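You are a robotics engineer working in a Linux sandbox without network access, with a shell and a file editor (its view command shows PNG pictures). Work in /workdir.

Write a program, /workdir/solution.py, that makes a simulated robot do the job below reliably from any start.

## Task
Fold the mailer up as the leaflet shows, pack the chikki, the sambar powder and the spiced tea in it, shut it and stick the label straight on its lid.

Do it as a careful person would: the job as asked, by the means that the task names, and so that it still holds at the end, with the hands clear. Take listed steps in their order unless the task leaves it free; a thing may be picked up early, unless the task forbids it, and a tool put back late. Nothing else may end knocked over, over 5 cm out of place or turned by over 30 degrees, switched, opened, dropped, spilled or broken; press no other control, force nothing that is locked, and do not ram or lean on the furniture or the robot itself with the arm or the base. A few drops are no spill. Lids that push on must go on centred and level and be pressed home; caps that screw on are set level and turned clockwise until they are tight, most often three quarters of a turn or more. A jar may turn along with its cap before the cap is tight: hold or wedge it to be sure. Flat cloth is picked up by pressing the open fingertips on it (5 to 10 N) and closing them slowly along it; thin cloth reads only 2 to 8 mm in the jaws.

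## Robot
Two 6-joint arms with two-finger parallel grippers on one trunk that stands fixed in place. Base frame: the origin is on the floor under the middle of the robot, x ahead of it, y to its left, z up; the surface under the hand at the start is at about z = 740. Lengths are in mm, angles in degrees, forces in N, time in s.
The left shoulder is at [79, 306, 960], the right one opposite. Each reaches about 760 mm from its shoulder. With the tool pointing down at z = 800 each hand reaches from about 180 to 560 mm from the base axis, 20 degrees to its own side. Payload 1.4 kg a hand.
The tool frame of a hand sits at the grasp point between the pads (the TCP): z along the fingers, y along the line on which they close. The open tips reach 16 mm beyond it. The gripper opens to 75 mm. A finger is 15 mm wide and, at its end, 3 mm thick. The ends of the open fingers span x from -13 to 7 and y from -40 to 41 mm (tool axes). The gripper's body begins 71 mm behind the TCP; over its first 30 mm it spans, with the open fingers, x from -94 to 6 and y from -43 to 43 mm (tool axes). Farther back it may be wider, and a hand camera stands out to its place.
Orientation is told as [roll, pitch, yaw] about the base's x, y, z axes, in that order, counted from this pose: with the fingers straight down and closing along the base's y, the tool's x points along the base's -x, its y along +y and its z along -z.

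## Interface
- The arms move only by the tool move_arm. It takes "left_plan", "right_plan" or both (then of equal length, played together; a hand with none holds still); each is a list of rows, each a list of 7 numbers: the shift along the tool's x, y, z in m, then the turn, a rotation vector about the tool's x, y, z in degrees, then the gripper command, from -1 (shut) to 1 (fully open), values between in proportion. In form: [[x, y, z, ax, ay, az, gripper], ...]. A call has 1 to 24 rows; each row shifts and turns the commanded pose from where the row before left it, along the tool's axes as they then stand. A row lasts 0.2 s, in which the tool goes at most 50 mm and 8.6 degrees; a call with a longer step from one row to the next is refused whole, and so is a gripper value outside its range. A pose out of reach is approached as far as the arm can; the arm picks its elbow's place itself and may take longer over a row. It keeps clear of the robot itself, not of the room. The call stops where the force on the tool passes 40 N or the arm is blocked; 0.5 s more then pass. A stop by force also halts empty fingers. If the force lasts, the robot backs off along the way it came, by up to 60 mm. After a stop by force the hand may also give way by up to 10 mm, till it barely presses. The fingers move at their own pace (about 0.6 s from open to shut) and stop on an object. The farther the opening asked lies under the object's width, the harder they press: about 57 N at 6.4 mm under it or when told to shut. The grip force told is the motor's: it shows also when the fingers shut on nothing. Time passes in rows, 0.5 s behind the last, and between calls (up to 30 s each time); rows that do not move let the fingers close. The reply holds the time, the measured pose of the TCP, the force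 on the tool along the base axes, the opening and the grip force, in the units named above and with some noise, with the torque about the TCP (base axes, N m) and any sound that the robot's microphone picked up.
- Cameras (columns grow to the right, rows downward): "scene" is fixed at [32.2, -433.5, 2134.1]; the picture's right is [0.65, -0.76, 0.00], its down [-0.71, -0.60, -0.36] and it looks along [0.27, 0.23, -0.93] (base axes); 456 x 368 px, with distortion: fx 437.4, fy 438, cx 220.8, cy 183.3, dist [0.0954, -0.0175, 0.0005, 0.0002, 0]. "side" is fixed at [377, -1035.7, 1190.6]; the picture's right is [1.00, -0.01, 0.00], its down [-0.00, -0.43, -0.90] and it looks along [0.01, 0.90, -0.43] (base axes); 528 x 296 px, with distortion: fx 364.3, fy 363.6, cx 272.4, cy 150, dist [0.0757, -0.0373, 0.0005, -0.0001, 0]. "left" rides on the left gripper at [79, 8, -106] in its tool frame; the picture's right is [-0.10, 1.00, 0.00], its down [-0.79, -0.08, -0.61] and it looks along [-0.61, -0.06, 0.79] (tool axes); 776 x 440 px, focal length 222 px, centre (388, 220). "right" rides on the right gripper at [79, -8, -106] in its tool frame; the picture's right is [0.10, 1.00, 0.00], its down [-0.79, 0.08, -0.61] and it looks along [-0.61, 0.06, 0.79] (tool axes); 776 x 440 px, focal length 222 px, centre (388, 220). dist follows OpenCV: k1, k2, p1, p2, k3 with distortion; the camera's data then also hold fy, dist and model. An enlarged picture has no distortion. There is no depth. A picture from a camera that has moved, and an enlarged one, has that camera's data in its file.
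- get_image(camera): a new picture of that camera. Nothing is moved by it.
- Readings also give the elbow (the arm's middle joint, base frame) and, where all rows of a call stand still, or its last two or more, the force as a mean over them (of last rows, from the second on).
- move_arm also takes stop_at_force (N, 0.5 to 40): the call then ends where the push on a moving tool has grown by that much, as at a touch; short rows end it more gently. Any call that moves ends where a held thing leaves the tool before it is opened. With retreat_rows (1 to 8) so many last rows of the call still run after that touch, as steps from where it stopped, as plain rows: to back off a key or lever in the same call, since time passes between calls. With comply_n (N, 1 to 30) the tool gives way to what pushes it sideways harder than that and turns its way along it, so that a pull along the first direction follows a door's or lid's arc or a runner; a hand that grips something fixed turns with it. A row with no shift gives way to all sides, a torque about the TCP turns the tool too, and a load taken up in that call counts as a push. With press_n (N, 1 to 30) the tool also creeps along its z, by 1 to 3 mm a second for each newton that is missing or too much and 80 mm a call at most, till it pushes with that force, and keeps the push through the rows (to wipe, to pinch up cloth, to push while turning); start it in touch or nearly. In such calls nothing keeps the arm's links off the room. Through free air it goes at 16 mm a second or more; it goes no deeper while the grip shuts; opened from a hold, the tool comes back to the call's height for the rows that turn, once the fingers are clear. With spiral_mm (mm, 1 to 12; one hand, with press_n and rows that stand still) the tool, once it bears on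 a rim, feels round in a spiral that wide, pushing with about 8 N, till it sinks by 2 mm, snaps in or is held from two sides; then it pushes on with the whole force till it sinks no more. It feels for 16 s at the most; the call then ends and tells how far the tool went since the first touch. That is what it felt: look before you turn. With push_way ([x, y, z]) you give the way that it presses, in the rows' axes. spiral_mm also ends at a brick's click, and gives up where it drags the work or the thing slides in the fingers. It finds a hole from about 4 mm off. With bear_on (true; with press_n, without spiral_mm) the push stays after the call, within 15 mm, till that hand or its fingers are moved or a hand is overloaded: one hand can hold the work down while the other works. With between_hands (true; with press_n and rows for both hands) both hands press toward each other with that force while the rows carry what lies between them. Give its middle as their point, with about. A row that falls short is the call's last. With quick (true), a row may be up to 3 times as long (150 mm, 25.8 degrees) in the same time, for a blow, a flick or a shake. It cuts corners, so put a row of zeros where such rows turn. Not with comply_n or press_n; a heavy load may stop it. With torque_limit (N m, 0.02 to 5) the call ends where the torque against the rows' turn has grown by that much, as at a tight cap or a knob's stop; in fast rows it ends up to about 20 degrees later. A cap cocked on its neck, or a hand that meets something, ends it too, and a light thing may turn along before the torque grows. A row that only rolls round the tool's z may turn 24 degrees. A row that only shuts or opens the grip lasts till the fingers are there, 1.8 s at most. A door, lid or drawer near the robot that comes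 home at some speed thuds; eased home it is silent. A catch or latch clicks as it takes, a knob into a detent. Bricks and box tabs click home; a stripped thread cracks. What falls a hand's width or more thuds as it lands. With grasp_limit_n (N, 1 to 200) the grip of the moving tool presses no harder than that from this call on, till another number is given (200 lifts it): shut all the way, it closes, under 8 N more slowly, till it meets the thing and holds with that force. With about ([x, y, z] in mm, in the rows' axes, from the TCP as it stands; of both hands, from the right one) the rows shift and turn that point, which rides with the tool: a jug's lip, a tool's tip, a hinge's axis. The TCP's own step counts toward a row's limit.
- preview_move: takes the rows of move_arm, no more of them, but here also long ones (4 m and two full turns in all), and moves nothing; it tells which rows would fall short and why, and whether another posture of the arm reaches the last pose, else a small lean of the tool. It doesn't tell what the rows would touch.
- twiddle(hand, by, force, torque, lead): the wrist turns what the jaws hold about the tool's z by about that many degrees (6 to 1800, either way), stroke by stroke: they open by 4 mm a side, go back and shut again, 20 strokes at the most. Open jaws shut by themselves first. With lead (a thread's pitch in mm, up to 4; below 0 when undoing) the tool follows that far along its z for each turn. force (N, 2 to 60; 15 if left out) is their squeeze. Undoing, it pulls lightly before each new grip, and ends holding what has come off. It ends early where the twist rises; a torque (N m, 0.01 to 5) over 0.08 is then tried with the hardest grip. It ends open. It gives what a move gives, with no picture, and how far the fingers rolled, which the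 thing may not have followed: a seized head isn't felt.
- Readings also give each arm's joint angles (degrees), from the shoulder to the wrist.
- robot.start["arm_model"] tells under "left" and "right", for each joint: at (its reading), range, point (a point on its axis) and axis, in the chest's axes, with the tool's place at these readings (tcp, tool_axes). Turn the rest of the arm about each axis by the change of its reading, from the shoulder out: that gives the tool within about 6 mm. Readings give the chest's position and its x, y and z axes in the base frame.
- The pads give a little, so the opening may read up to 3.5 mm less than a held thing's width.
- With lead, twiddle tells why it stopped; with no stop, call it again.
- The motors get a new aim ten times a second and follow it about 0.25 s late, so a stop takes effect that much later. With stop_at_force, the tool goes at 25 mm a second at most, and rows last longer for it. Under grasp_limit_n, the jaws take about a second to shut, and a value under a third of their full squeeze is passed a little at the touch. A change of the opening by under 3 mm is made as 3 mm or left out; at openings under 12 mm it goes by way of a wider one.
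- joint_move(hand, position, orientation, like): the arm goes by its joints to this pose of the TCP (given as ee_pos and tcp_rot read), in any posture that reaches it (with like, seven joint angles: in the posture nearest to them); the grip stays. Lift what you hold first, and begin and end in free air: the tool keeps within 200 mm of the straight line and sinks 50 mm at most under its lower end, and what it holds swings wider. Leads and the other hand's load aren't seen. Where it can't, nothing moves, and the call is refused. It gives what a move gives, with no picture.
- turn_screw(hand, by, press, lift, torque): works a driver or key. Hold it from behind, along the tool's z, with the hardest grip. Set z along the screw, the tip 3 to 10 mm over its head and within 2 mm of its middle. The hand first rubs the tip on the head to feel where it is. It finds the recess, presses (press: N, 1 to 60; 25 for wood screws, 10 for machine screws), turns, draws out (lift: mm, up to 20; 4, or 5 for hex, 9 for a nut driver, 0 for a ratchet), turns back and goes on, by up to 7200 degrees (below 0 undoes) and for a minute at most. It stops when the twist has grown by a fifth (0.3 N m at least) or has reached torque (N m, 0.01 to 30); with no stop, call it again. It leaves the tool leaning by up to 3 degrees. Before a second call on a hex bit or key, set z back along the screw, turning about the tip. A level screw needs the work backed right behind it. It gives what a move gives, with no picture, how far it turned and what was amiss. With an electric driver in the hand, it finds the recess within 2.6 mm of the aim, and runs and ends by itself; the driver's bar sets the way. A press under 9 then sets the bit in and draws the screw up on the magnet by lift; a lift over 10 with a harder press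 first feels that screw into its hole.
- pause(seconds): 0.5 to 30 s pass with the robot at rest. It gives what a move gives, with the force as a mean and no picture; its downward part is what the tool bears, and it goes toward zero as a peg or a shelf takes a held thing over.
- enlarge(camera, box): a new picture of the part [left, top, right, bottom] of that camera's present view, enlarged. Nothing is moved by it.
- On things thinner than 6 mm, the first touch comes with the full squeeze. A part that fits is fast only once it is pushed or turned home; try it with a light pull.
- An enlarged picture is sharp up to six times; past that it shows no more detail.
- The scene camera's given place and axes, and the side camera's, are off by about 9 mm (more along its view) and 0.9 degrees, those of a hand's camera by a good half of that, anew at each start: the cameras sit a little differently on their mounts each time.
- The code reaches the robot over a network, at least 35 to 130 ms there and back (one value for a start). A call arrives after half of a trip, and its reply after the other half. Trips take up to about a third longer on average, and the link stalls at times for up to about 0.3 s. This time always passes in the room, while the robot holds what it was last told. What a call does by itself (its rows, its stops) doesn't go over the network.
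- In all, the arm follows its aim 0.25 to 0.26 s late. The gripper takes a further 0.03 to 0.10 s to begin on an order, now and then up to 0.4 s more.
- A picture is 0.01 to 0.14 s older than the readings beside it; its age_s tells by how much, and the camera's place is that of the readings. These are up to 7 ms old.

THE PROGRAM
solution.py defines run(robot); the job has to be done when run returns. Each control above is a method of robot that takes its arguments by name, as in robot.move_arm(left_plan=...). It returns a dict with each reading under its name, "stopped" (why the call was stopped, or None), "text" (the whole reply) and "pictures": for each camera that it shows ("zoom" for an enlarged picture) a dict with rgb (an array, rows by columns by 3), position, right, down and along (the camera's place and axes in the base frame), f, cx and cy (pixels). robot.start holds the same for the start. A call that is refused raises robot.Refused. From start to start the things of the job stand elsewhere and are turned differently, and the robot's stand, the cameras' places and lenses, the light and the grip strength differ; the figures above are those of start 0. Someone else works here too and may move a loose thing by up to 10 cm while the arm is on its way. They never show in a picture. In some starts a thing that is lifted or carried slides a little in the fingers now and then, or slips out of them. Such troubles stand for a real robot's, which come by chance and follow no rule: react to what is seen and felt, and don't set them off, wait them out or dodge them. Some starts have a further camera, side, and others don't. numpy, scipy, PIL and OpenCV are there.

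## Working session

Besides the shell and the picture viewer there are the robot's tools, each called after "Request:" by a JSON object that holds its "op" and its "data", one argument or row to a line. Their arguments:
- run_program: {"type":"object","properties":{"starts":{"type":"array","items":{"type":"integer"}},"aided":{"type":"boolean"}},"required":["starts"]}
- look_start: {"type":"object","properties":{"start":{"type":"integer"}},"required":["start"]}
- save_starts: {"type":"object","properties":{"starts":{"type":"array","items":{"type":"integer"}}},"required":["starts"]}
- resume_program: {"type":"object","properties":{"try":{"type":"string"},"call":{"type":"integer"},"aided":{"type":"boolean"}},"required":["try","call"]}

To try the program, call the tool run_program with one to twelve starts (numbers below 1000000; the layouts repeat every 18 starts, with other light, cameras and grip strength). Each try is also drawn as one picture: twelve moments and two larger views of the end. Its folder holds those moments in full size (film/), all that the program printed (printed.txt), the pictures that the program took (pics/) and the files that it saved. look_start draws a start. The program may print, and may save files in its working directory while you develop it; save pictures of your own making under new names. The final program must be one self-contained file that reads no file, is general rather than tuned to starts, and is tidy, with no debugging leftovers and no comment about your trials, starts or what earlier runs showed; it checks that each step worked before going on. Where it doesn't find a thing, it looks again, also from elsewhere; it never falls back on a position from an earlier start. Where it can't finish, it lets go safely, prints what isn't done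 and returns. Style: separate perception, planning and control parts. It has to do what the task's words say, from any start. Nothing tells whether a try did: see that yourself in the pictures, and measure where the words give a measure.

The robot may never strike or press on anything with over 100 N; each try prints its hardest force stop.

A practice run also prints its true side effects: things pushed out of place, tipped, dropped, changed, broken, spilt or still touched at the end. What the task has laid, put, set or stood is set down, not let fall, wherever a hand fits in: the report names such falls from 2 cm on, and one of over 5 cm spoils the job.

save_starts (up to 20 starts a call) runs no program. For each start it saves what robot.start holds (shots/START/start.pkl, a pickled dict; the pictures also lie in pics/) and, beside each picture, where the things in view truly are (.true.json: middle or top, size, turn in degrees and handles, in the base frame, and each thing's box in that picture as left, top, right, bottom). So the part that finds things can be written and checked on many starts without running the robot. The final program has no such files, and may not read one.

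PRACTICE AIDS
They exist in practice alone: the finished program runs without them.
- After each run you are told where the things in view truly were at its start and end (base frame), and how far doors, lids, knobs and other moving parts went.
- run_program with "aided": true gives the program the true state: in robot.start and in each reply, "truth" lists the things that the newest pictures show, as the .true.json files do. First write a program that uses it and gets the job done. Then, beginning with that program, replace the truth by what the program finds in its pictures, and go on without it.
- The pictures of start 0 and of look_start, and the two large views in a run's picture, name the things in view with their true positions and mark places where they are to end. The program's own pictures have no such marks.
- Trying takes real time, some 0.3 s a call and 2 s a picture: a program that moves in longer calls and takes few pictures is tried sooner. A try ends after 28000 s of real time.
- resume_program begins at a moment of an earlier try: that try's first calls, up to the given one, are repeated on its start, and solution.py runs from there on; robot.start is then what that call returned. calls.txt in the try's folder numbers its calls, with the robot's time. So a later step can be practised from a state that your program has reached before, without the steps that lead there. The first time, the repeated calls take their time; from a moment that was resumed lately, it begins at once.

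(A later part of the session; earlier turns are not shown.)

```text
truly, at the start (base frame, mm): mailer middle [461.0, 86.0, 741.0], turned 27.0 degrees; chikki middle [450.0, -237.0, 749.0], turned -107.0 degrees; mailer inside top [459.0, 89.0, 743.0], turned 27.0 degrees; sambar powder middle [554.0, 445.0, 751.0], turned 28.0 degrees; spiced tea middle [365.0, -136.0, 751.0], turned 0.0 degrees; label middle [530.0, -211.0, 815.0], turned -99.0 degrees; mailer left back ear middle [312.0, 109.0, 741.0], turned to 0.0 degrees (shut 90.0, open 0.0); mailer left lid wing middle [280.0, 195.0, 741.0], turned to 0.0 degrees (shut 90.0, open 0.0); mailer left outer wall middle [346.0, 26.0, 741.0], turned to -0.0 degrees (shut 90.0, open 0.0); mailer left wall top middle [315.0, 10.0, 741.0], turned to 0.0 degrees (shut 90.0, open 0.0); mailer back wall middle [419.0, 166.0, 741.0], turned to -0.0 degrees (shut 90.0, open 0.0); mailer left inner wall middle [284.0, -6.0, 741.0], turned to 0.0 degrees (shut 90.0, open 0.0); mailer lid middle [378.0, 245.0, 741.0], turned to -0.0 degrees (shut 90.0, open 0.0); mailer left front ear middle [395.0, -49.0, 741.0], turned to -0.0 degrees (shut 90.0, open 0.0); mailer tuck flap middle [339.0, 321.0, 741.0], turned to -0.0 degrees (shut 90.0, open 0.0); mailer front wall middle [503.0, 6.0, 741.0], turned to 0.0 degrees (shut 90.0, open 0.0)
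truly, at the end (base frame, mm): mailer middle [331.0, 11.0, 741.0], turned -91.0 degrees; chikki middle [334.0, -46.0, 752.0], turned -1.0 degrees; mailer inside top [335.0, 11.0, 743.0], turned -91.0 degrees; sambar powder middle [336.0, 66.0, 754.0], turned -1.0 degrees; spiced tea middle [337.0, 8.0, 754.0], turned -1.0 degrees; label middle [327.0, -3.0, 804.0], turned -90.0 degrees; mailer right wall top middle [329.0, -84.0, 805.0], turned to 88.0 degrees (shut 90.0, open 0.0); mailer left wall top middle [333.0, 107.0, 805.0], turned to 88.2 degrees (shut 90.0, open 0.0); mailer right outer wall middle [329.0, -87.0, 773.0], turned to 89.6 degrees (shut 90.0, open 0.0); mailer left outer wall middle [333.0, 110.0, 773.0], turned to 89.6 degrees (shut 90.0, open 0.0); mailer right inner wall middle [329.0, -80.0, 774.0], turned to 91.4 degrees (shut 90.0, open 0.0); mailer right lid wing middle [330.0, -76.0, 779.0], turned to 89.1 degrees (shut 90.0, open 0.0); mailer right front ear middle [296.0, -83.0, 772.0], turned to 89.5 degrees (shut 90.0, open 0.0); mailer left front ear middle [300.0, 107.0, 772.0], turned to 89.5 degrees (shut 90.0, open 0.0); mailer left inner wall middle [333.0, 103.0, 774.0], turned to 91.1 degrees (shut 90.0, open 0.0); mailer right back ear middle [361.0, -84.0, 771.0], turned to 89.5 degrees (shut 90.0, open 0.0)
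truly, parts that move: mailer left back ear turns from 90 (shut) to 0 (open) degrees: 0 at the start, 0 to 121.9 on the way, 89.5 at the end; mailer left lid wing turns from 90 (shut) to 0 (open) degrees: 0 at the start, -0.5 to 161.1 on the way, 94.4 at the end; mailer left outer wall turns from 90 (shut) to 0 (open) degrees: -0 at the start, -0.1 to 90.4 on the way, 89.6 at the end; mailer left wall top turns from 90 (shut) to 0 (open) degrees: 0 at the start, -1.1 to 97.9 on the way, 88.2 at the end; mailer back wall turns from 90 (shut) to 0 (open) degrees: -0 at the start, -0.1 to 131.6 on the way, 91.1 at the end; mailer left inner wall turns from 90 (shut) to 0 (open) degrees: 0 at the start, 0 to 108.2 on the way, 91.1 at the end; mailer lid turns from 90 (shut) to 0 (open) degrees: -0 at the start, -46.1 to 91.2 on the way, 91.2 at the end; mailer left front ear turns from 90 (shut) to 0 (open) degrees: -0 at the start, -68.3 to 146.3 on the way, 89.5 at the end

start 32: the program ran to its end; ended at 1452 s after 786 calls; force stops 0; side effects: none; picture: runs/092_start32/film.png
truly, at the start (base frame, mm): mailer middle [255.0, 18.0, 741.0], turned -88.0 degrees; chikki middle [308.0, -394.0, 749.0], turned 10.0 degrees; mailer inside top [259.0, 18.0, 743.0], turned -88.0 degrees; sambar powder middle [368.0, 337.0, 751.0], turned 66.0 degrees; spiced tea middle [561.0, -397.0, 751.0], turned -14.0 degrees; label middle [422.0, -241.0, 815.0], turned -110.0 degrees; mailer back wall middle [345.0, 22.0, 741.0], turned to -0.0 degrees (shut 90.0, open 0.0); mailer left outer wall middle [250.0, 148.0, 741.0], turned to -0.0 degrees (shut 90.0, open 0.0); mailer front wall middle [165.0, 15.0, 741.0], turned to 0.0 degrees (shut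 90.0, open 0.0); mailer left back ear middle [339.0, 143.0, 741.0], turned to 0.0 degrees (shut 90.0, open 0.0); mailer left wall top middle [248.0, 183.0, 741.0], turned to 0.0 degrees (shut 90.0, open 0.0); mailer left front ear middle [161.0, 136.0, 741.0], turned to -0.0 degrees (shut 90.0, open 0.0); mailer right outer wall middle [260.0, -112.0, 741.0], turned to -0.0 degrees (shut 90.0, open 0.0); mailer lid middle [434.0, 25.0, 741.0], turned to -0.0 degrees (shut 90.0, open 0.0); mailer right back ear middle [349.0, -99.0, 741.0], turned to 0.0 degrees (shut 90.0, open 0.0); mailer left inner wall middle [247.0, 217.0, 741.0], turned to 0.0 degrees (shut 90.0, open 0.0)
truly, at the end (base frame, mm): mailer middle [365.0, 15.0, 741.0], turned -96.0 degrees; chikki middle [364.0, -53.0, 752.0], turned -6.0 degrees; mailer inside top [369.0, 14.0, 743.0], turned -96.0 degrees; sambar powder middle [371.0, 40.0, 754.0], turned -6.0 degrees; spiced tea middle [369.0, -8.0, 754.0], turned -6.0 degrees; label middle [368.0, 4.0, 816.0], turned -97.0 degrees; label feeder middle [458.0, -254.0, 777.0], turned -110.0 degrees; mailer left wall top middle [376.0, 111.0, 805.0], turned to 75.7 degrees (shut 90.0, open 0.0); mailer right wall top middle [354.0, -80.0, 805.0], turned to 86.3 degrees (shut 90.0, open 0.0); mailer right lid wing middle [352.0, -71.0, 792.0], turned to 91.2 degrees (shut 90.0, open 0.0); mailer right outer wall middle [354.0, -83.0, 773.0], turned to 89.6 degrees (shut 90.0, open 0.0); mailer left outer wall middle [376.0, 114.0, 773.0], turned to 88.1 degrees (shut 90.0, open 0.0); mailer left front ear middle [342.0, 113.0, 773.0], turned to 89.3 degrees (shut 90.0, open 0.0); mailer left lid wing middle [371.0, 94.0, 794.0], turned to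 110.3 degrees (shut 90.0, open 0.0); mailer right back ear middle [386.0, -83.0, 771.0], turned to 89.5 degrees (shut 90.0, open 0.0); mailer right inner wall middle [355.0, -76.0, 774.0], turned to 93.1 degrees (shut 90.0, open 0.0)
truly, parts that move: mailer back wall turns from 90 (shut) to 0 (open) degrees: -0 at the start, -0 to 132.8 on the way, 90.8 at the end; mailer left outer wall turns from 90 (shut) to 0 (open) degrees: -0 at the start, -0.1 to 90.4 on the way, 88.1 at the end; mailer front wall turns from 90 (shut) to 0 (open) degrees: 0 at the start, 0 to 148.2 on the way, 87.5 at the end; mailer left back ear turns from 90 (shut) to 0 (open) degrees: 0 at the start, -1.3 to 121.8 on the way, 89.4 at the end; mailer left wall top turns from 90 (shut) to 0 (open) degrees: 0 at the start, -1.6 to 98.2 on the way, 75.7 at the end; mailer left front ear turns from 90 (shut) to 0 (open) degrees: -0 at the start, -33.2 to 144.7 on the way, 89.3 at the end; mailer right outer wall turns from 90 (shut) to 0 (open) degrees: -0 at the start, -0.1 to 90.4 on the way, 89.6 at the end; mailer lid turns from 90 (shut) to 0 (open) degrees: -0 at the start, -45.8 to 81.8 on the way, 78.8 at the end

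start 34: the program ran to its end; ended at 1242 s after 617 calls; force stops 0; side effects: none; picture: runs/092_start34/film.png
truly, at the start (base frame, mm): mailer middle [331.0, 86.0, 741.0], turned -53.0 degrees; chikki middle [584.0, -456.0, 749.0], turned 71.0 degrees; mailer inside top [335.0, 88.0, 743.0], turned -53.0 degrees; sambar powder middle [335.0, 400.0, 751.0], turned 62.0 degrees; spiced tea middle [352.0, -316.0, 751.0], turned -145.0 degrees; label middle [495.0, -246.0, 815.0], turned -94.0 degrees; mailer back wall middle [404.0, 141.0, 741.0], turned to -0.0 degrees (shut 90.0, open 0.0); mailer left outer wall middle [253.0, 190.0, 741.0], turned to -0.0 degrees (shut 90.0, open 0.0); mailer left back ear middle [330.0, 236.0, 741.0], turned to 0.0 degrees (shut 90.0, open 0.0); mailer front wall middle [260.0, 32.0, 741.0], turned to 0.0 degrees (shut 90.0, open 0.0); mailer left wall top middle [232.0, 217.0, 741.0], turned to 0.0 degrees (shut 90.0, open 0.0); mailer left front ear middle [187.0, 129.0, 741.0], turned to -0.0 degrees (shut 90.0, open 0.0); mailer left inner wall middle [211.0, 245.0, 741.0], turned to 0.0 degrees (shut 90.0, open 0.0); mailer lid middle [475.0, 194.0, 741.0], turned to -0.0 degrees (shut 90.0, open 0.0); mailer right outer wall middle [410.0, -18.0, 741.0], turned to -0.0 degrees (shut 90.0, open 0.0); mailer right back ear middle [476.0, 43.0, 741.0], turned to 0.0 degrees (shut 90.0, open 0.0)
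truly, at the end (base frame, mm): mailer middle [354.0, 3.0, 741.0], turned -87.0 degrees; mailer inside top [358.0, 4.0, 743.0], turned -87.0 degrees; sambar powder middle [353.0, 58.0, 754.0], turned 4.0 degrees; spiced tea middle [359.0, -1.0, 754.0], turned -177.0 degrees; label middle [355.0, -8.0, 804.0], turned -87.0 degrees; mailer right wall top middle [360.0, -92.0, 805.0], turned to 84.0 degrees (shut 90.0, open 0.0); mailer left wall top middle [349.0, 99.0, 805.0], turned to 87.3 degrees (shut 90.0, open 0.0); mailer right outer wall middle [360.0, -95.0, 773.0], turned to 89.6 degrees (shut 90.0, open 0.0); mailer right front ear middle [327.0, -93.0, 772.0], turned to 89.5 degrees (shut 90.0, open 0.0); mailer left outer wall middle [349.0, 102.0, 773.0], turned to 89.6 degrees (shut 90.0, open 0.0); mailer right inner wall middle [360.0, -88.0, 774.0], turned to 95.3 degrees (shut 90.0, open 0.0); mailer right lid wing middle [360.0, -82.0, 779.0], turned to 92.5 degrees (shut 90.0, open 0.0); mailer left inner wall middle [349.0, 95.0, 774.0], turned to 92.0 degrees (shut 90.0, open 0.0); mailer left back ear middle [381.0, 100.0, 771.0], turned to 89.5 degrees (shut 90.0, open 0.0); mailer left lid wing middle [350.0, 89.0, 779.0], turned to 92.6 degrees (shut 90.0, open 0.0); mailer left front ear middle [316.0, 97.0, 772.0], turned to 89.5 degrees (shut 90.0, open 0.0)
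truly, parts that move: mailer back wall turns from 90 (shut) to 0 (open) degrees: -0 at the start, -0.1 to 138.3 on the way, 90.9 at the end; mailer left outer wall turns from 90 (shut) to 0 (open) degrees: -0 at the start, -0.1 to 90.4 on the way, 89.6 at the end; mailer left back ear turns from 90 (shut) to 0 (open) degrees: 0 at the start, -7.1 to 144.2 on the way, 89.5 at the end; mailer front wall turns from 90 (shut) to 0 (open) degrees: 0 at the start, 0 to 142.8 on the way, 89.5 at the end; mailer left wall top turns from 90 (shut) to 0 (open) degrees: 0 at the start, -1.5 to 98.8 on the way, 87.3 at the end; mailer left front ear turns from 90 (shut) to 0 (open) degrees: -0 at the start, -17.9 to 145.2 on the way, 89.5 at the end; mailer left inner wall turns from 90 (shut) to 0 (open) degrees: 0 at the start, 0 to 108.9 on the way, 92 at the end; mailer lid turns from 90 (shut) to 0 (open) degrees: -0 at the start, -49.1 to 91.5 on the way, 91.4 at the end
```

```bash
cd /workdir; ls; ls parts; wc -l parts/*; grep '!!!\|END\|CRASH\|GUARD' runs/092_start*/log.txt | cut -c1-260
```

```text
build.sh
dev
dev_v2
log.txt
parts
parts_v1
parts_v2
parts_v3
parts_v4
parts_v5
parts_v6
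parts_v7
pics
runs
shots
solution.py
start0
viz
10_geometry.py
15_mailer.py
20_kinematics.py
25_shapes.py
30_camera.py
32_sketch.py
34_belief.py
36_things.py
38_scene.py
40_room.py
42_aims.py
44_manoeuvres.py
46_layout.py
50_control.py
55_crew.py
60_things.py
62_walls.py
64_lid.py
70_job.py
   118 parts/10_geometry.py
    77 parts/15_mailer.py
   126 parts/20_kinematics.py
    49 parts/25_shapes.py
   104 parts/30_camera.py
   101 parts/32_sketch.py
   166 parts/34_belief.py
   186 parts/36_things.py
   228 parts/38_scene.py
   118 parts/40_room.py
   162 parts/42_aims.py
   607 parts/44_manoeuvres.py
   190 parts/46_layout.py
   141 parts/50_control.py
   303 parts/55_crew.py
   219 parts/60_things.py
   236 parts/62_walls.py
   151 parts/64_lid.py
   102 parts/70_job.py
  3384 total
runs/092_start19/log.txt:!!! #159 moving the sambar powder aside: stopped in row 3 (left hand): the held thing left the tool; the commanded pose is now the measured one
runs/092_start19/log.txt:!!! #333 rolling the side walls: the fingers shut on nothing
runs/092_start19/log.txt:!!! #382 raising a side wall: the fingers shut on nothing
runs/092_start19/log.txt:!!! #401 raising a side wall: the fingers shut on nothing
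runs/092_start19/log.txt:!!! #420 raising a side wall: the fingers shut on nothing
runs/092_start19/log.txt:!!! #426 Failed: raising a side wall. Not done: fold the side walls; pack the cartons; shut the lid; stick the label straight on the lid.
runs/092_start19/log.txt:END #428 t789 cpu86 E(408 50 -102) T(418 43 -102 t0) front=88/88 back=87/87 lid=-22/-20 fe+=90/90 be+=90/90 w+=-3/0 o+=89/90 t+=86/82 i+=95/97 fe-=86/84 be-=76/74 w-=9/11 o-=21/20 t-=6/1 i-=13/18 label T(601 -313 815 y-73 t0) sambar T(
runs/092_start21/log.txt:!!! #112 starting the back wall: stopped in row 11 (right hand): the held thing left the tool; the commanded pose is now the measured one
runs/092_start21/log.txt:!!! #452 folding a wing: the mailer isn't where it was
runs/092_start21/log.txt:END #569 t1155 cpu123 E(360 4 -90) T(353 7 -88 t0) front=90/89 back=90/91 lid=84/91 flap=90/88 fe+=90/90 be+=90/90 w+=93/93 o+=89/90 t+=86/87 i+=95/92 fe-=90/90 be-=90/90 w-=95/93 o-=90/90 t-=85/81 i-=95/99 label T(353 -1 804 y-88 t2) 
runs/092_start24/log.txt:!!! #592 sticking the label on: stopped in row 2 (right hand): the force on the tool passed its limit at 40 N (the readings are from after the stop); the commanded pose is now the measured one
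runs/092_start24/log.txt:!!! #600 sticking the label on: the label isn't on its feeder
runs/092_start24/log.txt:!!! #607 sticking the label on: the label isn't on its feeder
runs/092_start24/log.txt:!!! #611 Failed: sticking the label on. Not done: stick the label straight on the lid.
runs/092_start24/log.txt:END #613 t1185 cpu116 E(342 -1 -102) T(343 -3 -103 t0) front=90/89 back=90/91 lid=91/92 flap=92/88 fe+=90/90 be+=90/90 w+=91/91 o+=89/90 t+=86/85 i+=95/95 fe-=90/90 be-=90/90 w-=95/93 o-=89/90 t-=85/89 i-=95/90 label T(308 -249 832 y-9
runs/092_start25/log.txt:!!! #152 starting the back wall: the mailer isn't where it was
runs/092_start25/log.txt:!!! #163 folding the back wall: the mailer isn't where it was
runs/092_start25/log.txt:!!! #173 folding the back wall: the mailer isn't where it was
runs/092_start25/log.txt:!!! #183 folding the back wall: the mailer isn't where it was
runs/092_start25/log.txt:!!! #191 Failed: folding the back wall. Not done: fold the front and back walls; fold the ears; fold the side walls; pack the cartons; shut the lid; stick the label straight on the lid.
runs/092_start25/log.txt:END #193 t429 cpu78 E(374 26 -82) T(360 27 -165 t18) base=11/0 front=86/87 back=11/11 fe+=-18/-18 be+=0/15 o+=0/3 i+=18/20 fe-=-16/-10 i-=16/18 label T(569 -173 815 y-84 t0) sambar T(373 403 751 y19 t0) chikki T(601 -348 749 y-152 t0) 
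runs/092_start26/log.txt:!!! #145 moving the sambar powder aside: stopped in row 3 (left hand): the held thing left the tool; the commanded pose is now the measured one
runs/092_start26/log.txt:!!! #345 packing the sambar powder: no hand reaches it
runs/092_start26/log.txt:!!! #357 packing the sambar powder: the mailer isn't where it was
runs/092_start26/log.txt:!!! #368 packing the sambar powder: the mailer isn't where it was
runs/092_start26/log.txt:!!! #379 packing the sambar powder: the mailer isn't where it was
runs/092_start26/log.txt:!!! #390 packing the sambar powder: the mailer isn't where it was
runs/092_start26/log.txt:!!! #401 packing the sambar powder: the mailer isn't where it was
runs/092_start26/log.txt:!!! #412 packing the sambar powder: the mailer isn't where it was
runs/092_start26/log.txt:!!! #423 packing the sambar powder: the mailer isn't where it was
runs/092_start26/log.txt:!!! #434 packing the sambar powder: the mailer isn't where it was
runs/092_start26/log.txt:END #434 t921 cpu154 E(365 -3 -92) T(337 -20 -93 t12) front=90/90 back=90/90 lid=-24/-25 fe+=90/90 be+=90/90 o+=90/90 t+=85/87 i+=95/92 fe-=90/90 be-=90/90 w-=10/11 o-=90/90 t-=85/87 i-=95/94 label T(551 -395 815 y-90 t0) sambar T(344 
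runs/092_start27/log.txt:!!! #513 folding a wing: the mailer isn't where it was
runs/092_start27/log.txt:!!! #528 folding a wing: the fingers shut on nothing
runs/092_start27/log.txt:!!! #544 folding a wing: the fingers shut on nothing
runs/092_start27/log.txt:!!! #573 folding the flap: the mailer isn't where it was
runs/092_start27/log.txt:GUARD E(267 10 -120) T(282 7 -120 t0) front=92/90 back=90/91 lid=60/10 flap=92/51 fe+=90/90 be+=90/90 w+=76/75 o+=89/90 t+=86/95 i+=95/91 fe-=90/90 be-=90/90 w-=71/-69 o-=90/90 t-=86/88 i-=94/91
runs/092_start27/log.txt:END #675 t1262 cpu141 E(267 10 -120) T(282 7 -120 t0) front=92/90 back=90/91 lid=60/10 flap=92/51 fe+=90/90 be+=90/90 w+=76/75 o+=89/90 t+=86/95 i+=95/91 fe-=90/90 be-=90/90 w-=71/-69 o-=90/90 t-=86/88 i-=94/91 label T(595 -59 815 y-12
runs/092_start29/log.txt:!!! #120 starting the back wall: stopped in row 16 (right hand): the held thing left the tool; the commanded pose is now the measured one
runs/092_start29/log.txt:!!! #433 packing the spiced tea: the arm doesn't get to its aim
runs/092_start29/log.txt:END #607 t1151 cpu139 E(365 6 -91) T(381 11 -91 t0) front=91/89 back=91/91 lid=84/91 flap=92/88 fe+=90/90 be+=90/90 w+=90/90 o+=89/90 t+=85/81 i+=95/99 fe-=90/90 be-=90/90 w-=96/94 o-=89/90 t-=86/86 i-=95/93 label T(381 0 804 y-91 t2) 
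runs/092_start30/log.txt:!!! #277 folding an ear: the fingers shut on nothing
runs/092_start30/log.txt:END #625 t1252 cpu120 E(341 13 -91) T(331 11 -91 t0) front=91/89 back=90/91 lid=83/91 flap=96/88 fe+=90/90 be+=90/90 w+=92/89 o+=89/90 t+=86/88 i+=95/91 fe-=90/90 be-=90/90 w-=96/94 o-=90/90 t-=85/88 i-=94/91 label T(327 -3 804 y-90 t2
runs/092_start32/log.txt:!!! #106 starting the front wall: stopped in row 4 (right hand): the arm was blocked (arm near the robot's body); the commanded pose is now the measured one
runs/092_start32/log.txt:END #786 t1452 cpu157 E(354 14 -96) T(365 15 -96 t0) front=91/88 back=90/91 lid=78/79 flap=92/98 fe+=90/90 be+=90/90 w+=94/91 o+=89/90 t+=88/86 i+=93/93 fe-=90/89 be-=90/89 w-=94/110 o-=88/88 t-=85/76 i-=86/79 label T(368 4 816 y-97 t1
runs/092_start33/log.txt:!!! #374 packing the spiced tea: the arm doesn't get to its aim
runs/092_start33/log.txt:!!! #446 folding a wing: the mailer isn't where it was
runs/092_start33/log.txt:END #559 t1073 cpu121 E(366 11 -90) T(356 7 -92 t0) front=91/89 back=90/91 lid=84/91 flap=90/88 fe+=90/90 be+=90/90 w+=82/89 o+=89/90 t+=86/87 i+=95/92 fe-=90/90 be-=90/90 w-=95/92 o-=89/90 t-=86/86 i-=95/94 label T(356 -4 804 y-92 t2)
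runs/092_start34/log.txt:END #617 t1242 cpu130 E(341 9 -85) T(354 3 -87 t0) front=91/90 back=90/91 lid=84/91 flap=94/88 fe+=90/90 be+=90/90 w+=95/92 o+=89/90 t+=85/84 i+=95/95 fe-=90/90 be-=90/90 w-=95/93 o-=89/90 t-=86/87 i-=94/92 label T(355 -8 804 y-87 t2) 
runs/092_start35/log.txt:!!! #582 sticking the label on: the label isn't on its feeder
runs/092_start35/log.txt:!!! #589 sticking the label on: the label isn't on its feeder
runs/092_start35/log.txt:!!! #595 sticking the label on: the label isn't on its feeder
runs/092_start35/log.txt:!!! #599 Failed: sticking the label on. Not done: stick the label straight on the lid.
runs/092_start35/log.txt:END #601 t1158 cpu137 E(356 -3 -99) T(362 -5 -99 t0) front=91/89 back=90/91 lid=91/91 flap=90/88 fe+=90/90 be+=90/90 w+=94/93 o+=89/90 t+=86/87 i+=95/92 fe-=90/90 be-=90/90 w-=95/93 o-=90/90 t-=85/86 i-=95/93 label T(502 -132 815 y-121
```

```bash
cd /workdir; cat dev/log.py; cat dev/sh.sh dev/op.sh dev/l.sh
```

```text
# ---------------------------------------------------------------- development logging
import pickle, time, traceback
np.set_printoptions(precision=1,suppress=True,linewidth=200)
LOGF=open('log.txt','w'); DATA=[]; TANG={}; TRUE={}; CREW=[None]; RB=[None]; FAKE=False; STOP_AFTER=None
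def P(*a): print(*a,file=LOGF,flush=True)
_print=print
def print(*a,**k):
    if k: return _print(*a,**k)
    _print('!!! #%d'%RB[0].n,*a,file=LOGF,flush=True); NT[0]+=1
    if NT[0]>MAXT: raise Halt()
GUARD=True; NT=[0]; MAXT=9; MAXCLOCK=1600
class Halt(BaseException): pass
TNAMES={'mailer front wall':'front','mailer back wall':'back','mailer lid':'lid','mailer tuck flap':'flap'}
for s_,w_ in ((1,'right'),(-1,'left')):
    TNAMES.update({f'mailer {w_} front ear':('front ear',s_),f'mailer {w_} back ear':('back ear',s_),f'mailer {w_} outer wall':('outer',s_),f'mailer {w_} wall top':('top',s_),f'mailer {w_} inner wall':('inner',s_),f'mailer {w_} lid wing':('wing',s_),f'mailer {w_} wing':('wing',s_)})
def short(k): return k if isinstance(k,str) else ''.join(str(w)[0] for w in k[0].split())+('+-'[k[1]<0] if k[0]!='thing' else str(k[1]))
def xyz(F): return '(%.0f %.0f %.0f)'%(F[0,3],F[1,3],heading(F[:,0]))
class Count:
    def __init__(s,robot): s.r,s.n,s.start,s.Refused,s.clock=robot,0,robot.start,robot.Refused,0; s.upd(robot.start)
    def upd(s,r):
        s.clock=r.get('clock',s.clock)
        for t in r.get('truth',[]):
            TRUE[t['name']]=t
            if t['name'] in TNAMES and 'now' in t: TANG[TNAMES[t['name']]]=t['now']
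    def __getattr__(s,k):
        def f(**a):
            if s.clock>MAXCLOCK: raise Halt()
            s.n+=1; r=getattr(s.r,k)(**a); s.upd(r)
            if r.get('stopped'): P('#%d'%s.n,'STOP',k,[x for x in a if 'plan' in x],r['stopped'][:150])
            for l in r.get('text','').split('\n'):
                if 'heard' in l or 'now the measured' in l: P('#%d'%s.n,'TEXT',l[:150])
            return r
        return f
def shape(names=None):
    c=CREW[0]; t=TRUE.get('mailer'); o='E'+xyz(c.frame)+(' T(%.0f %.0f %.0f t%s)'%(*t['centre'][:2],t['yaw'],t['tilt']) if t else '')
    return o+' '+' '.join('%s=%d/%d'%(short(k),round(v),round(TANG.get(k,0))) for k,v in c.angles.items() if (k in names if names is not None else abs(v)>2.5 or abs(TANG.get(k,0))>2.5) or abs(v-TANG.get(k,v))>7)
def thing(n):
    t=TRUE.get(n); return '%s T(%.0f %.0f %.0f y%.0f t%s)'%(n[:6],*t['centre'],t['yaw'],t.get('tilt')) if t else ''
def brief(v):
    if isinstance(v,tuple): return '('+','.join(map(brief,v))+')'
    if isinstance(v,np.ndarray) and v.shape==(3,3): return 't%d>%d,c%d'%(round(np.degrees(np.arccos(np.clip(-v[2,2],-1,1)))),round(heading(-v[:,2])),round(heading(v[:,0])))
    if isinstance(v,np.ndarray) and v.shape==(4,4): return xyz(v)
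    return str(v)
def limits(m,F,blocks,other):
    o=[]
    for a,ch in m.stages():
        q,mar=m.hand.errors.reading_for(a.into(F).tcp); d=Room(F,{**m.angles,**ch},blocks,other,m.touched).eases(arm_balls(m.hand.errors,q,a.gap),m.working); lim=Linkage.LIMITS
        j=np.minimum(q-lim[:,0],lim[:,1]-q); d['J%d'%(j.argmin()+1) if j.min()<=mar+0.01 else 'reach']=(mar-3)/11; n=min(d,key=d.get); o.append('%.1f%s'%(d[n],short(n)))
    return ' '.join(o)
def wrap_(owner,name,after=None,before=None):
    f=getattr(owner,name) if owner else globals()[name]
    def g(*a,**k):
        if before: before(*a,**k)
        r=f(*a,**k)
        if after: after(r,*a,**k)
        return r
    setattr(owner,name,g) if owner else globals().__setitem__(name,g)
def arg(x): return x.name[0].upper() if isinstance(x,Hand) else short(x) if isinstance(x,(str,tuple)) and len(x) and isinstance(x[0],str) else type(x).__name__ if isinstance(x,Manoeuvre) else ''
for n_ in 'survey calibrate seek_carton pick_up set_down shove drag start_panel fold_front fold_back fold_ear raise_side roll_side seat_side fold_on_lid roll_wing shut_lid take_label lay_label smooth_label stick_label'.split():
    wrap_(None,n_,before=lambda c,*a,n=n_,**k:P('== #%d t%.0f cpu%.0f'%(RB[0].n,RB[0].clock,time.process_time()),n,*[arg(x) for x in a]),
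          after=lambda r,c,*a,n=n_,**k:P('   ->',*([thing('label')] if 'label' in n else [thing(x) for x in CARTONS] if n in('pick_up','set_down','seek_carton') else [shape()])))
wrap_(None,'survey',after=lambda r,c:P('   things',*['%s%s %s'%(n[:6],xyz(b.frame),thing(n)) for n,b in c.scene.cartons.items()],'feeder',xyz(c.scene.feeder),thing('label feeder'),'edge',xyz(c.scene.ground.edge),'leaflet',c.scene.leaflet and xyz(c.scene.leaflet.frame)))
wrap_(None,'choose_place',after=lambda r,st,*a:remoteness(r,a[0])>1 and P('   place',xyz(r),*['%s%s %.2f'%(type(m).__name__[:6],m.hand.name[0].upper(),e) for x in st for e,m in [best_of(x,r,a[3])] if e<0.6]))
wrap_(None,'plan_shove',after=lambda r,h,F,*a:P('   plan_shove',r and (xyz(F@r[0].move),[(n.spot[:2],brief(n.variant)) for n in r])))
wrap_(None,'best_of',after=lambda r,ms,F,bl:isinstance(r[1],Carry) and P('   carry',r[1].hand.name[0].upper(),'%.2f'%r[0],brief(r[1].variant),limits(r[1],F,bl,None)))
wrap_(None,'route',after=lambda r,*a,**k:r[1]<12 and P('   route room %.0f'%r[1],len(r[0])))
wrap_(Crew,'choose',after=lambda r,c,m,o=None:P('   choose',type(m).__name__,m.hand.name[0].upper(),'%.2f'%r,brief(m.variant),limits(m,c.frame,c.scene.blocks(),o) if r<0.6 else ''))
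wrap_(Crew,'recover',after=lambda r,c:P('   recovered',shape()))
wrap_(Crew,'park',before=lambda c,h,*a:P('   park',h.name[0].upper()))
wrap_(Crew,'__init__',after=lambda r,c,*a:CREW.__setitem__(0,c))
wrap_(Crew,'grip',after=lambda r,c,h,*a,**k:P('   #%d grip %.1f'%(RB[0].n,h.gap)))
def went(r,c,h,*aims,**k):
    e=c.miss(h,aims[-1]); F=h.force@c.frame[:3,:3]
    P('     #%d go %s'%(RB[0].n,h.name[0].upper()),aims[-1].place,'e',e,'trim',h.trim,'F',F,'g%.1f'%h.gap+('/%.0f'%c.motion.reply[h.name+'_grip_force'] if h.gap<25 and h.aim.gap<h.gap else ''),' '.join('%s=%d'%(short(k),round(v)) for k,v in TANG.items() if abs(v-LAST.get(k,0))>1.5)); LAST.update({k:v for k,v in TANG.items() if abs(v-LAST.get(k,0))>1.5})
LAST={}
wrap_(Crew,'go',after=went)
def before_fit(s,shot,guesses=()):
    DATA.append(dict(n=RB[0].n,cam=shot.hand.name,values=s.belief.values.copy(),cov=np.float32(s.belief.covariance),postures=[h.errors.posture for h in s.hands],q=[h.q for h in s.hands],gaps=[h.gap for h in s.hands],palettes={h.name:v for h,v in s.palettes.items()},guesses=list(guesses),ang=dict(TANG),truth=dict(TRUE)))
    s.was=apply(inverse(s.frame)@shot.hand.tcp,(0,0,16))
def after_fit(r,s,shot,guesses=()):
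    P('    #%d look %s %s q%.2f/%d'%(RB[0].n,shot.hand.name[0].upper(),r,s.quality,s.points),'d',apply(inverse(s.frame)@shot.hand.tcp,(0,0,16))-s.was,shape(guesses[0] if guesses else ()))
    sk=Fit(s.belief,shot.view,shot.hand.errors,shot.camera).sketch(); im=np.clip(shot.view.rgb,0,255).astype(np.uint8).copy()
    for p,q in zip(sk.pixels,sk.matches()): cv2.circle(im,(int(p[0]*4),int(p[1]*4)),4,(0,255,0) if q>.4 else (255,0,0),-1,shift=2)
    cv2.putText(im,'%d %s %.2f'%(RB[0].n,shot.hand.name,s.quality),(5,430),0,0.6,(255,255,0),2); cv2.imwrite('look_%04d_%s.jpg'%(RB[0].n,shot.hand.name[0]),im[...,::-1])
wrap_(Scene,'fit',after=after_fit,before=before_fit)
wrap_(Scene,'find_carton',after=lambda r,s,sg,n,*a,**k:P('    find',r,n,xyz(s.cartons[n].frame) if r else '',thing(n)))
wrap_(Scene,'sharpen_carton',after=lambda r,s,n:P('    sharpen',r,xyz(s.cartons[n].frame),thing(n)))
wrap_(Scene,'find_label',after=lambda r,s,*a:P('    label %.2f'%r[1],xyz(r[0]),thing('label')))
class Pk(pickle.Pickler):
    def persistent_id(s,o):
        if isinstance(o,type) and globals().get(o.__name__) is o and o.__module__==Crew.__module__: return 'C'+o.__name__
        if o is RB[0]: return 'robot'
        if isinstance(o,Shot) or (isinstance(o,dict) and 'left_ee_pos' in o): return 'none'
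        if isinstance(o,tuple) and len(o)==3 and isinstance(o[0],list) and isinstance(o[1],np.ndarray) and isinstance(o[2],list): return 'none'
        if isinstance(o,Ground) and not s.whole: return 'ground'
def dump(o,f,whole=False):
    with open(f,'wb') as h: p=Pk(h); p.whole=whole; p.dump(o)
def load(f,ground=None):
    u=type('U',(pickle.Unpickler,),{'persistent_load':lambda s,i:{'robot':RB[0],'none':None,'ground':ground}[i] if i[0]!='C' else globals()[i[1:]]})
    return u(open(f,'rb')).load()
def restore(run,n):
    c=load('/workdir/runs/%s/ck_%d.pkl'%(run,n),load('/workdir/runs/%s/ck_ground.pkl'%run)); b=c.scene.belief
    for eye,part in b.part.items(): eye.values=b.values[part[0]:part[-1]+1]
    if not hasattr(c,'doubts'): c.doubts=c.scene.doubts={}
    if not hasattr(c,"stick"): c.stick=None
    if not hasattr(b,"give"): b.give=np.array([0.2 if name == "base" or name[0] == "top" else 1 for name in NAMES])
    CREW[0]=c; RB[0].n=n; c.motion.reply=RB[0].start; return c
def checkpoint(c,*a,**k):
    import os
    if GUARD and TRUE and max(abs(c.angles[k]-TANG.get(k,c.angles[k])) for k in ('front','back','lid',('outer',1),('outer',-1)))>28: P('GUARD',shape()); raise Halt()
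    if c.scene.surveyed:
        if not os.path.exists('ck_ground.pkl'): dump(c.scene.ground,'ck_ground.pkl',True)
        dump(c,'ck_%d.pkl'%RB[0].n)
for n_ in 'move_carton shove drag start_panel fold_front fold_back fold_ear raise_side roll_side seat_side raise_lid fold_wing fold_flap roll_wing shut_lid stick_label'.split(): wrap_(None,n_,before=checkpoint)
_run=run; RESUME=None; TWEAK=lambda robot:None
def run(robot):
    RB[0]=Count(robot); TWEAK(robot); pickle.dump({k:v for k,v in robot.start.items()},open('start.pkl','wb'))
    if STOP_AFTER:
        for k in list(STEPS)[STOP_AFTER:]: del STEPS[k]
    try:
        if RESUME: RESUME[2](restore(*RESUME[:2]))
        else: _run(RB[0])
    except Halt: P('HALT')
    except Exception: P('CRASH',traceback.format_exc()[-1200:])
    P('END #%d t%.0f cpu%.0f'%(RB[0].n,RB[0].clock,time.process_time()),shape(),thing('label'),*[thing(x) for x in CARTONS])
    pickle.dump(DATA,open('data.pkl','wb'))
#!/bin/bash
# sh.sh run start from to : log lines between call numbers
awk -v a=$3 -v b=$4 '{ if (match($0,/#[0-9]+/)) n=substr($0,RSTART+1,RLENGTH-1)+0; if (n>=a && n<=b) print }' runs/$1_start$2/log.txt | grep -v "TEXT stopped" | sed 's/the commanded pose is now.*//; s/(the readings are.*//; s/  */ /g; s/\[ /[/g; s/ \]/]/g' | cut -c1-${W:-190}
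#!/bin/bash
# op.sh run start opname k : log lines of the k-th such op
awk -v op=$3 -v k=${4:-1} '/^==/{ if (on && $0 ~ /^== /) exit; if ($5==op){c++; if(c==k) on=1} } on{print}' runs/$1_start$2/log.txt | grep -v "TEXT stopped" | sed 's/the commanded pose is now.*//; s/(the readings are.*//; s/  */ /g; s/\[ /[/g; s/ \]/]/g' | cut -c1-${W:-190}
#!/bin/bash
# l.sh run start : compact log
grep -v "TEXT stopped" runs/$1_start$2/log.txt | sed 's/the commanded pose is now.*//; s/(the readings are.*//; s/  */ /g; s/\[ /[/g; s/ \]/]/g' | cut -c1-${W:-170}
```

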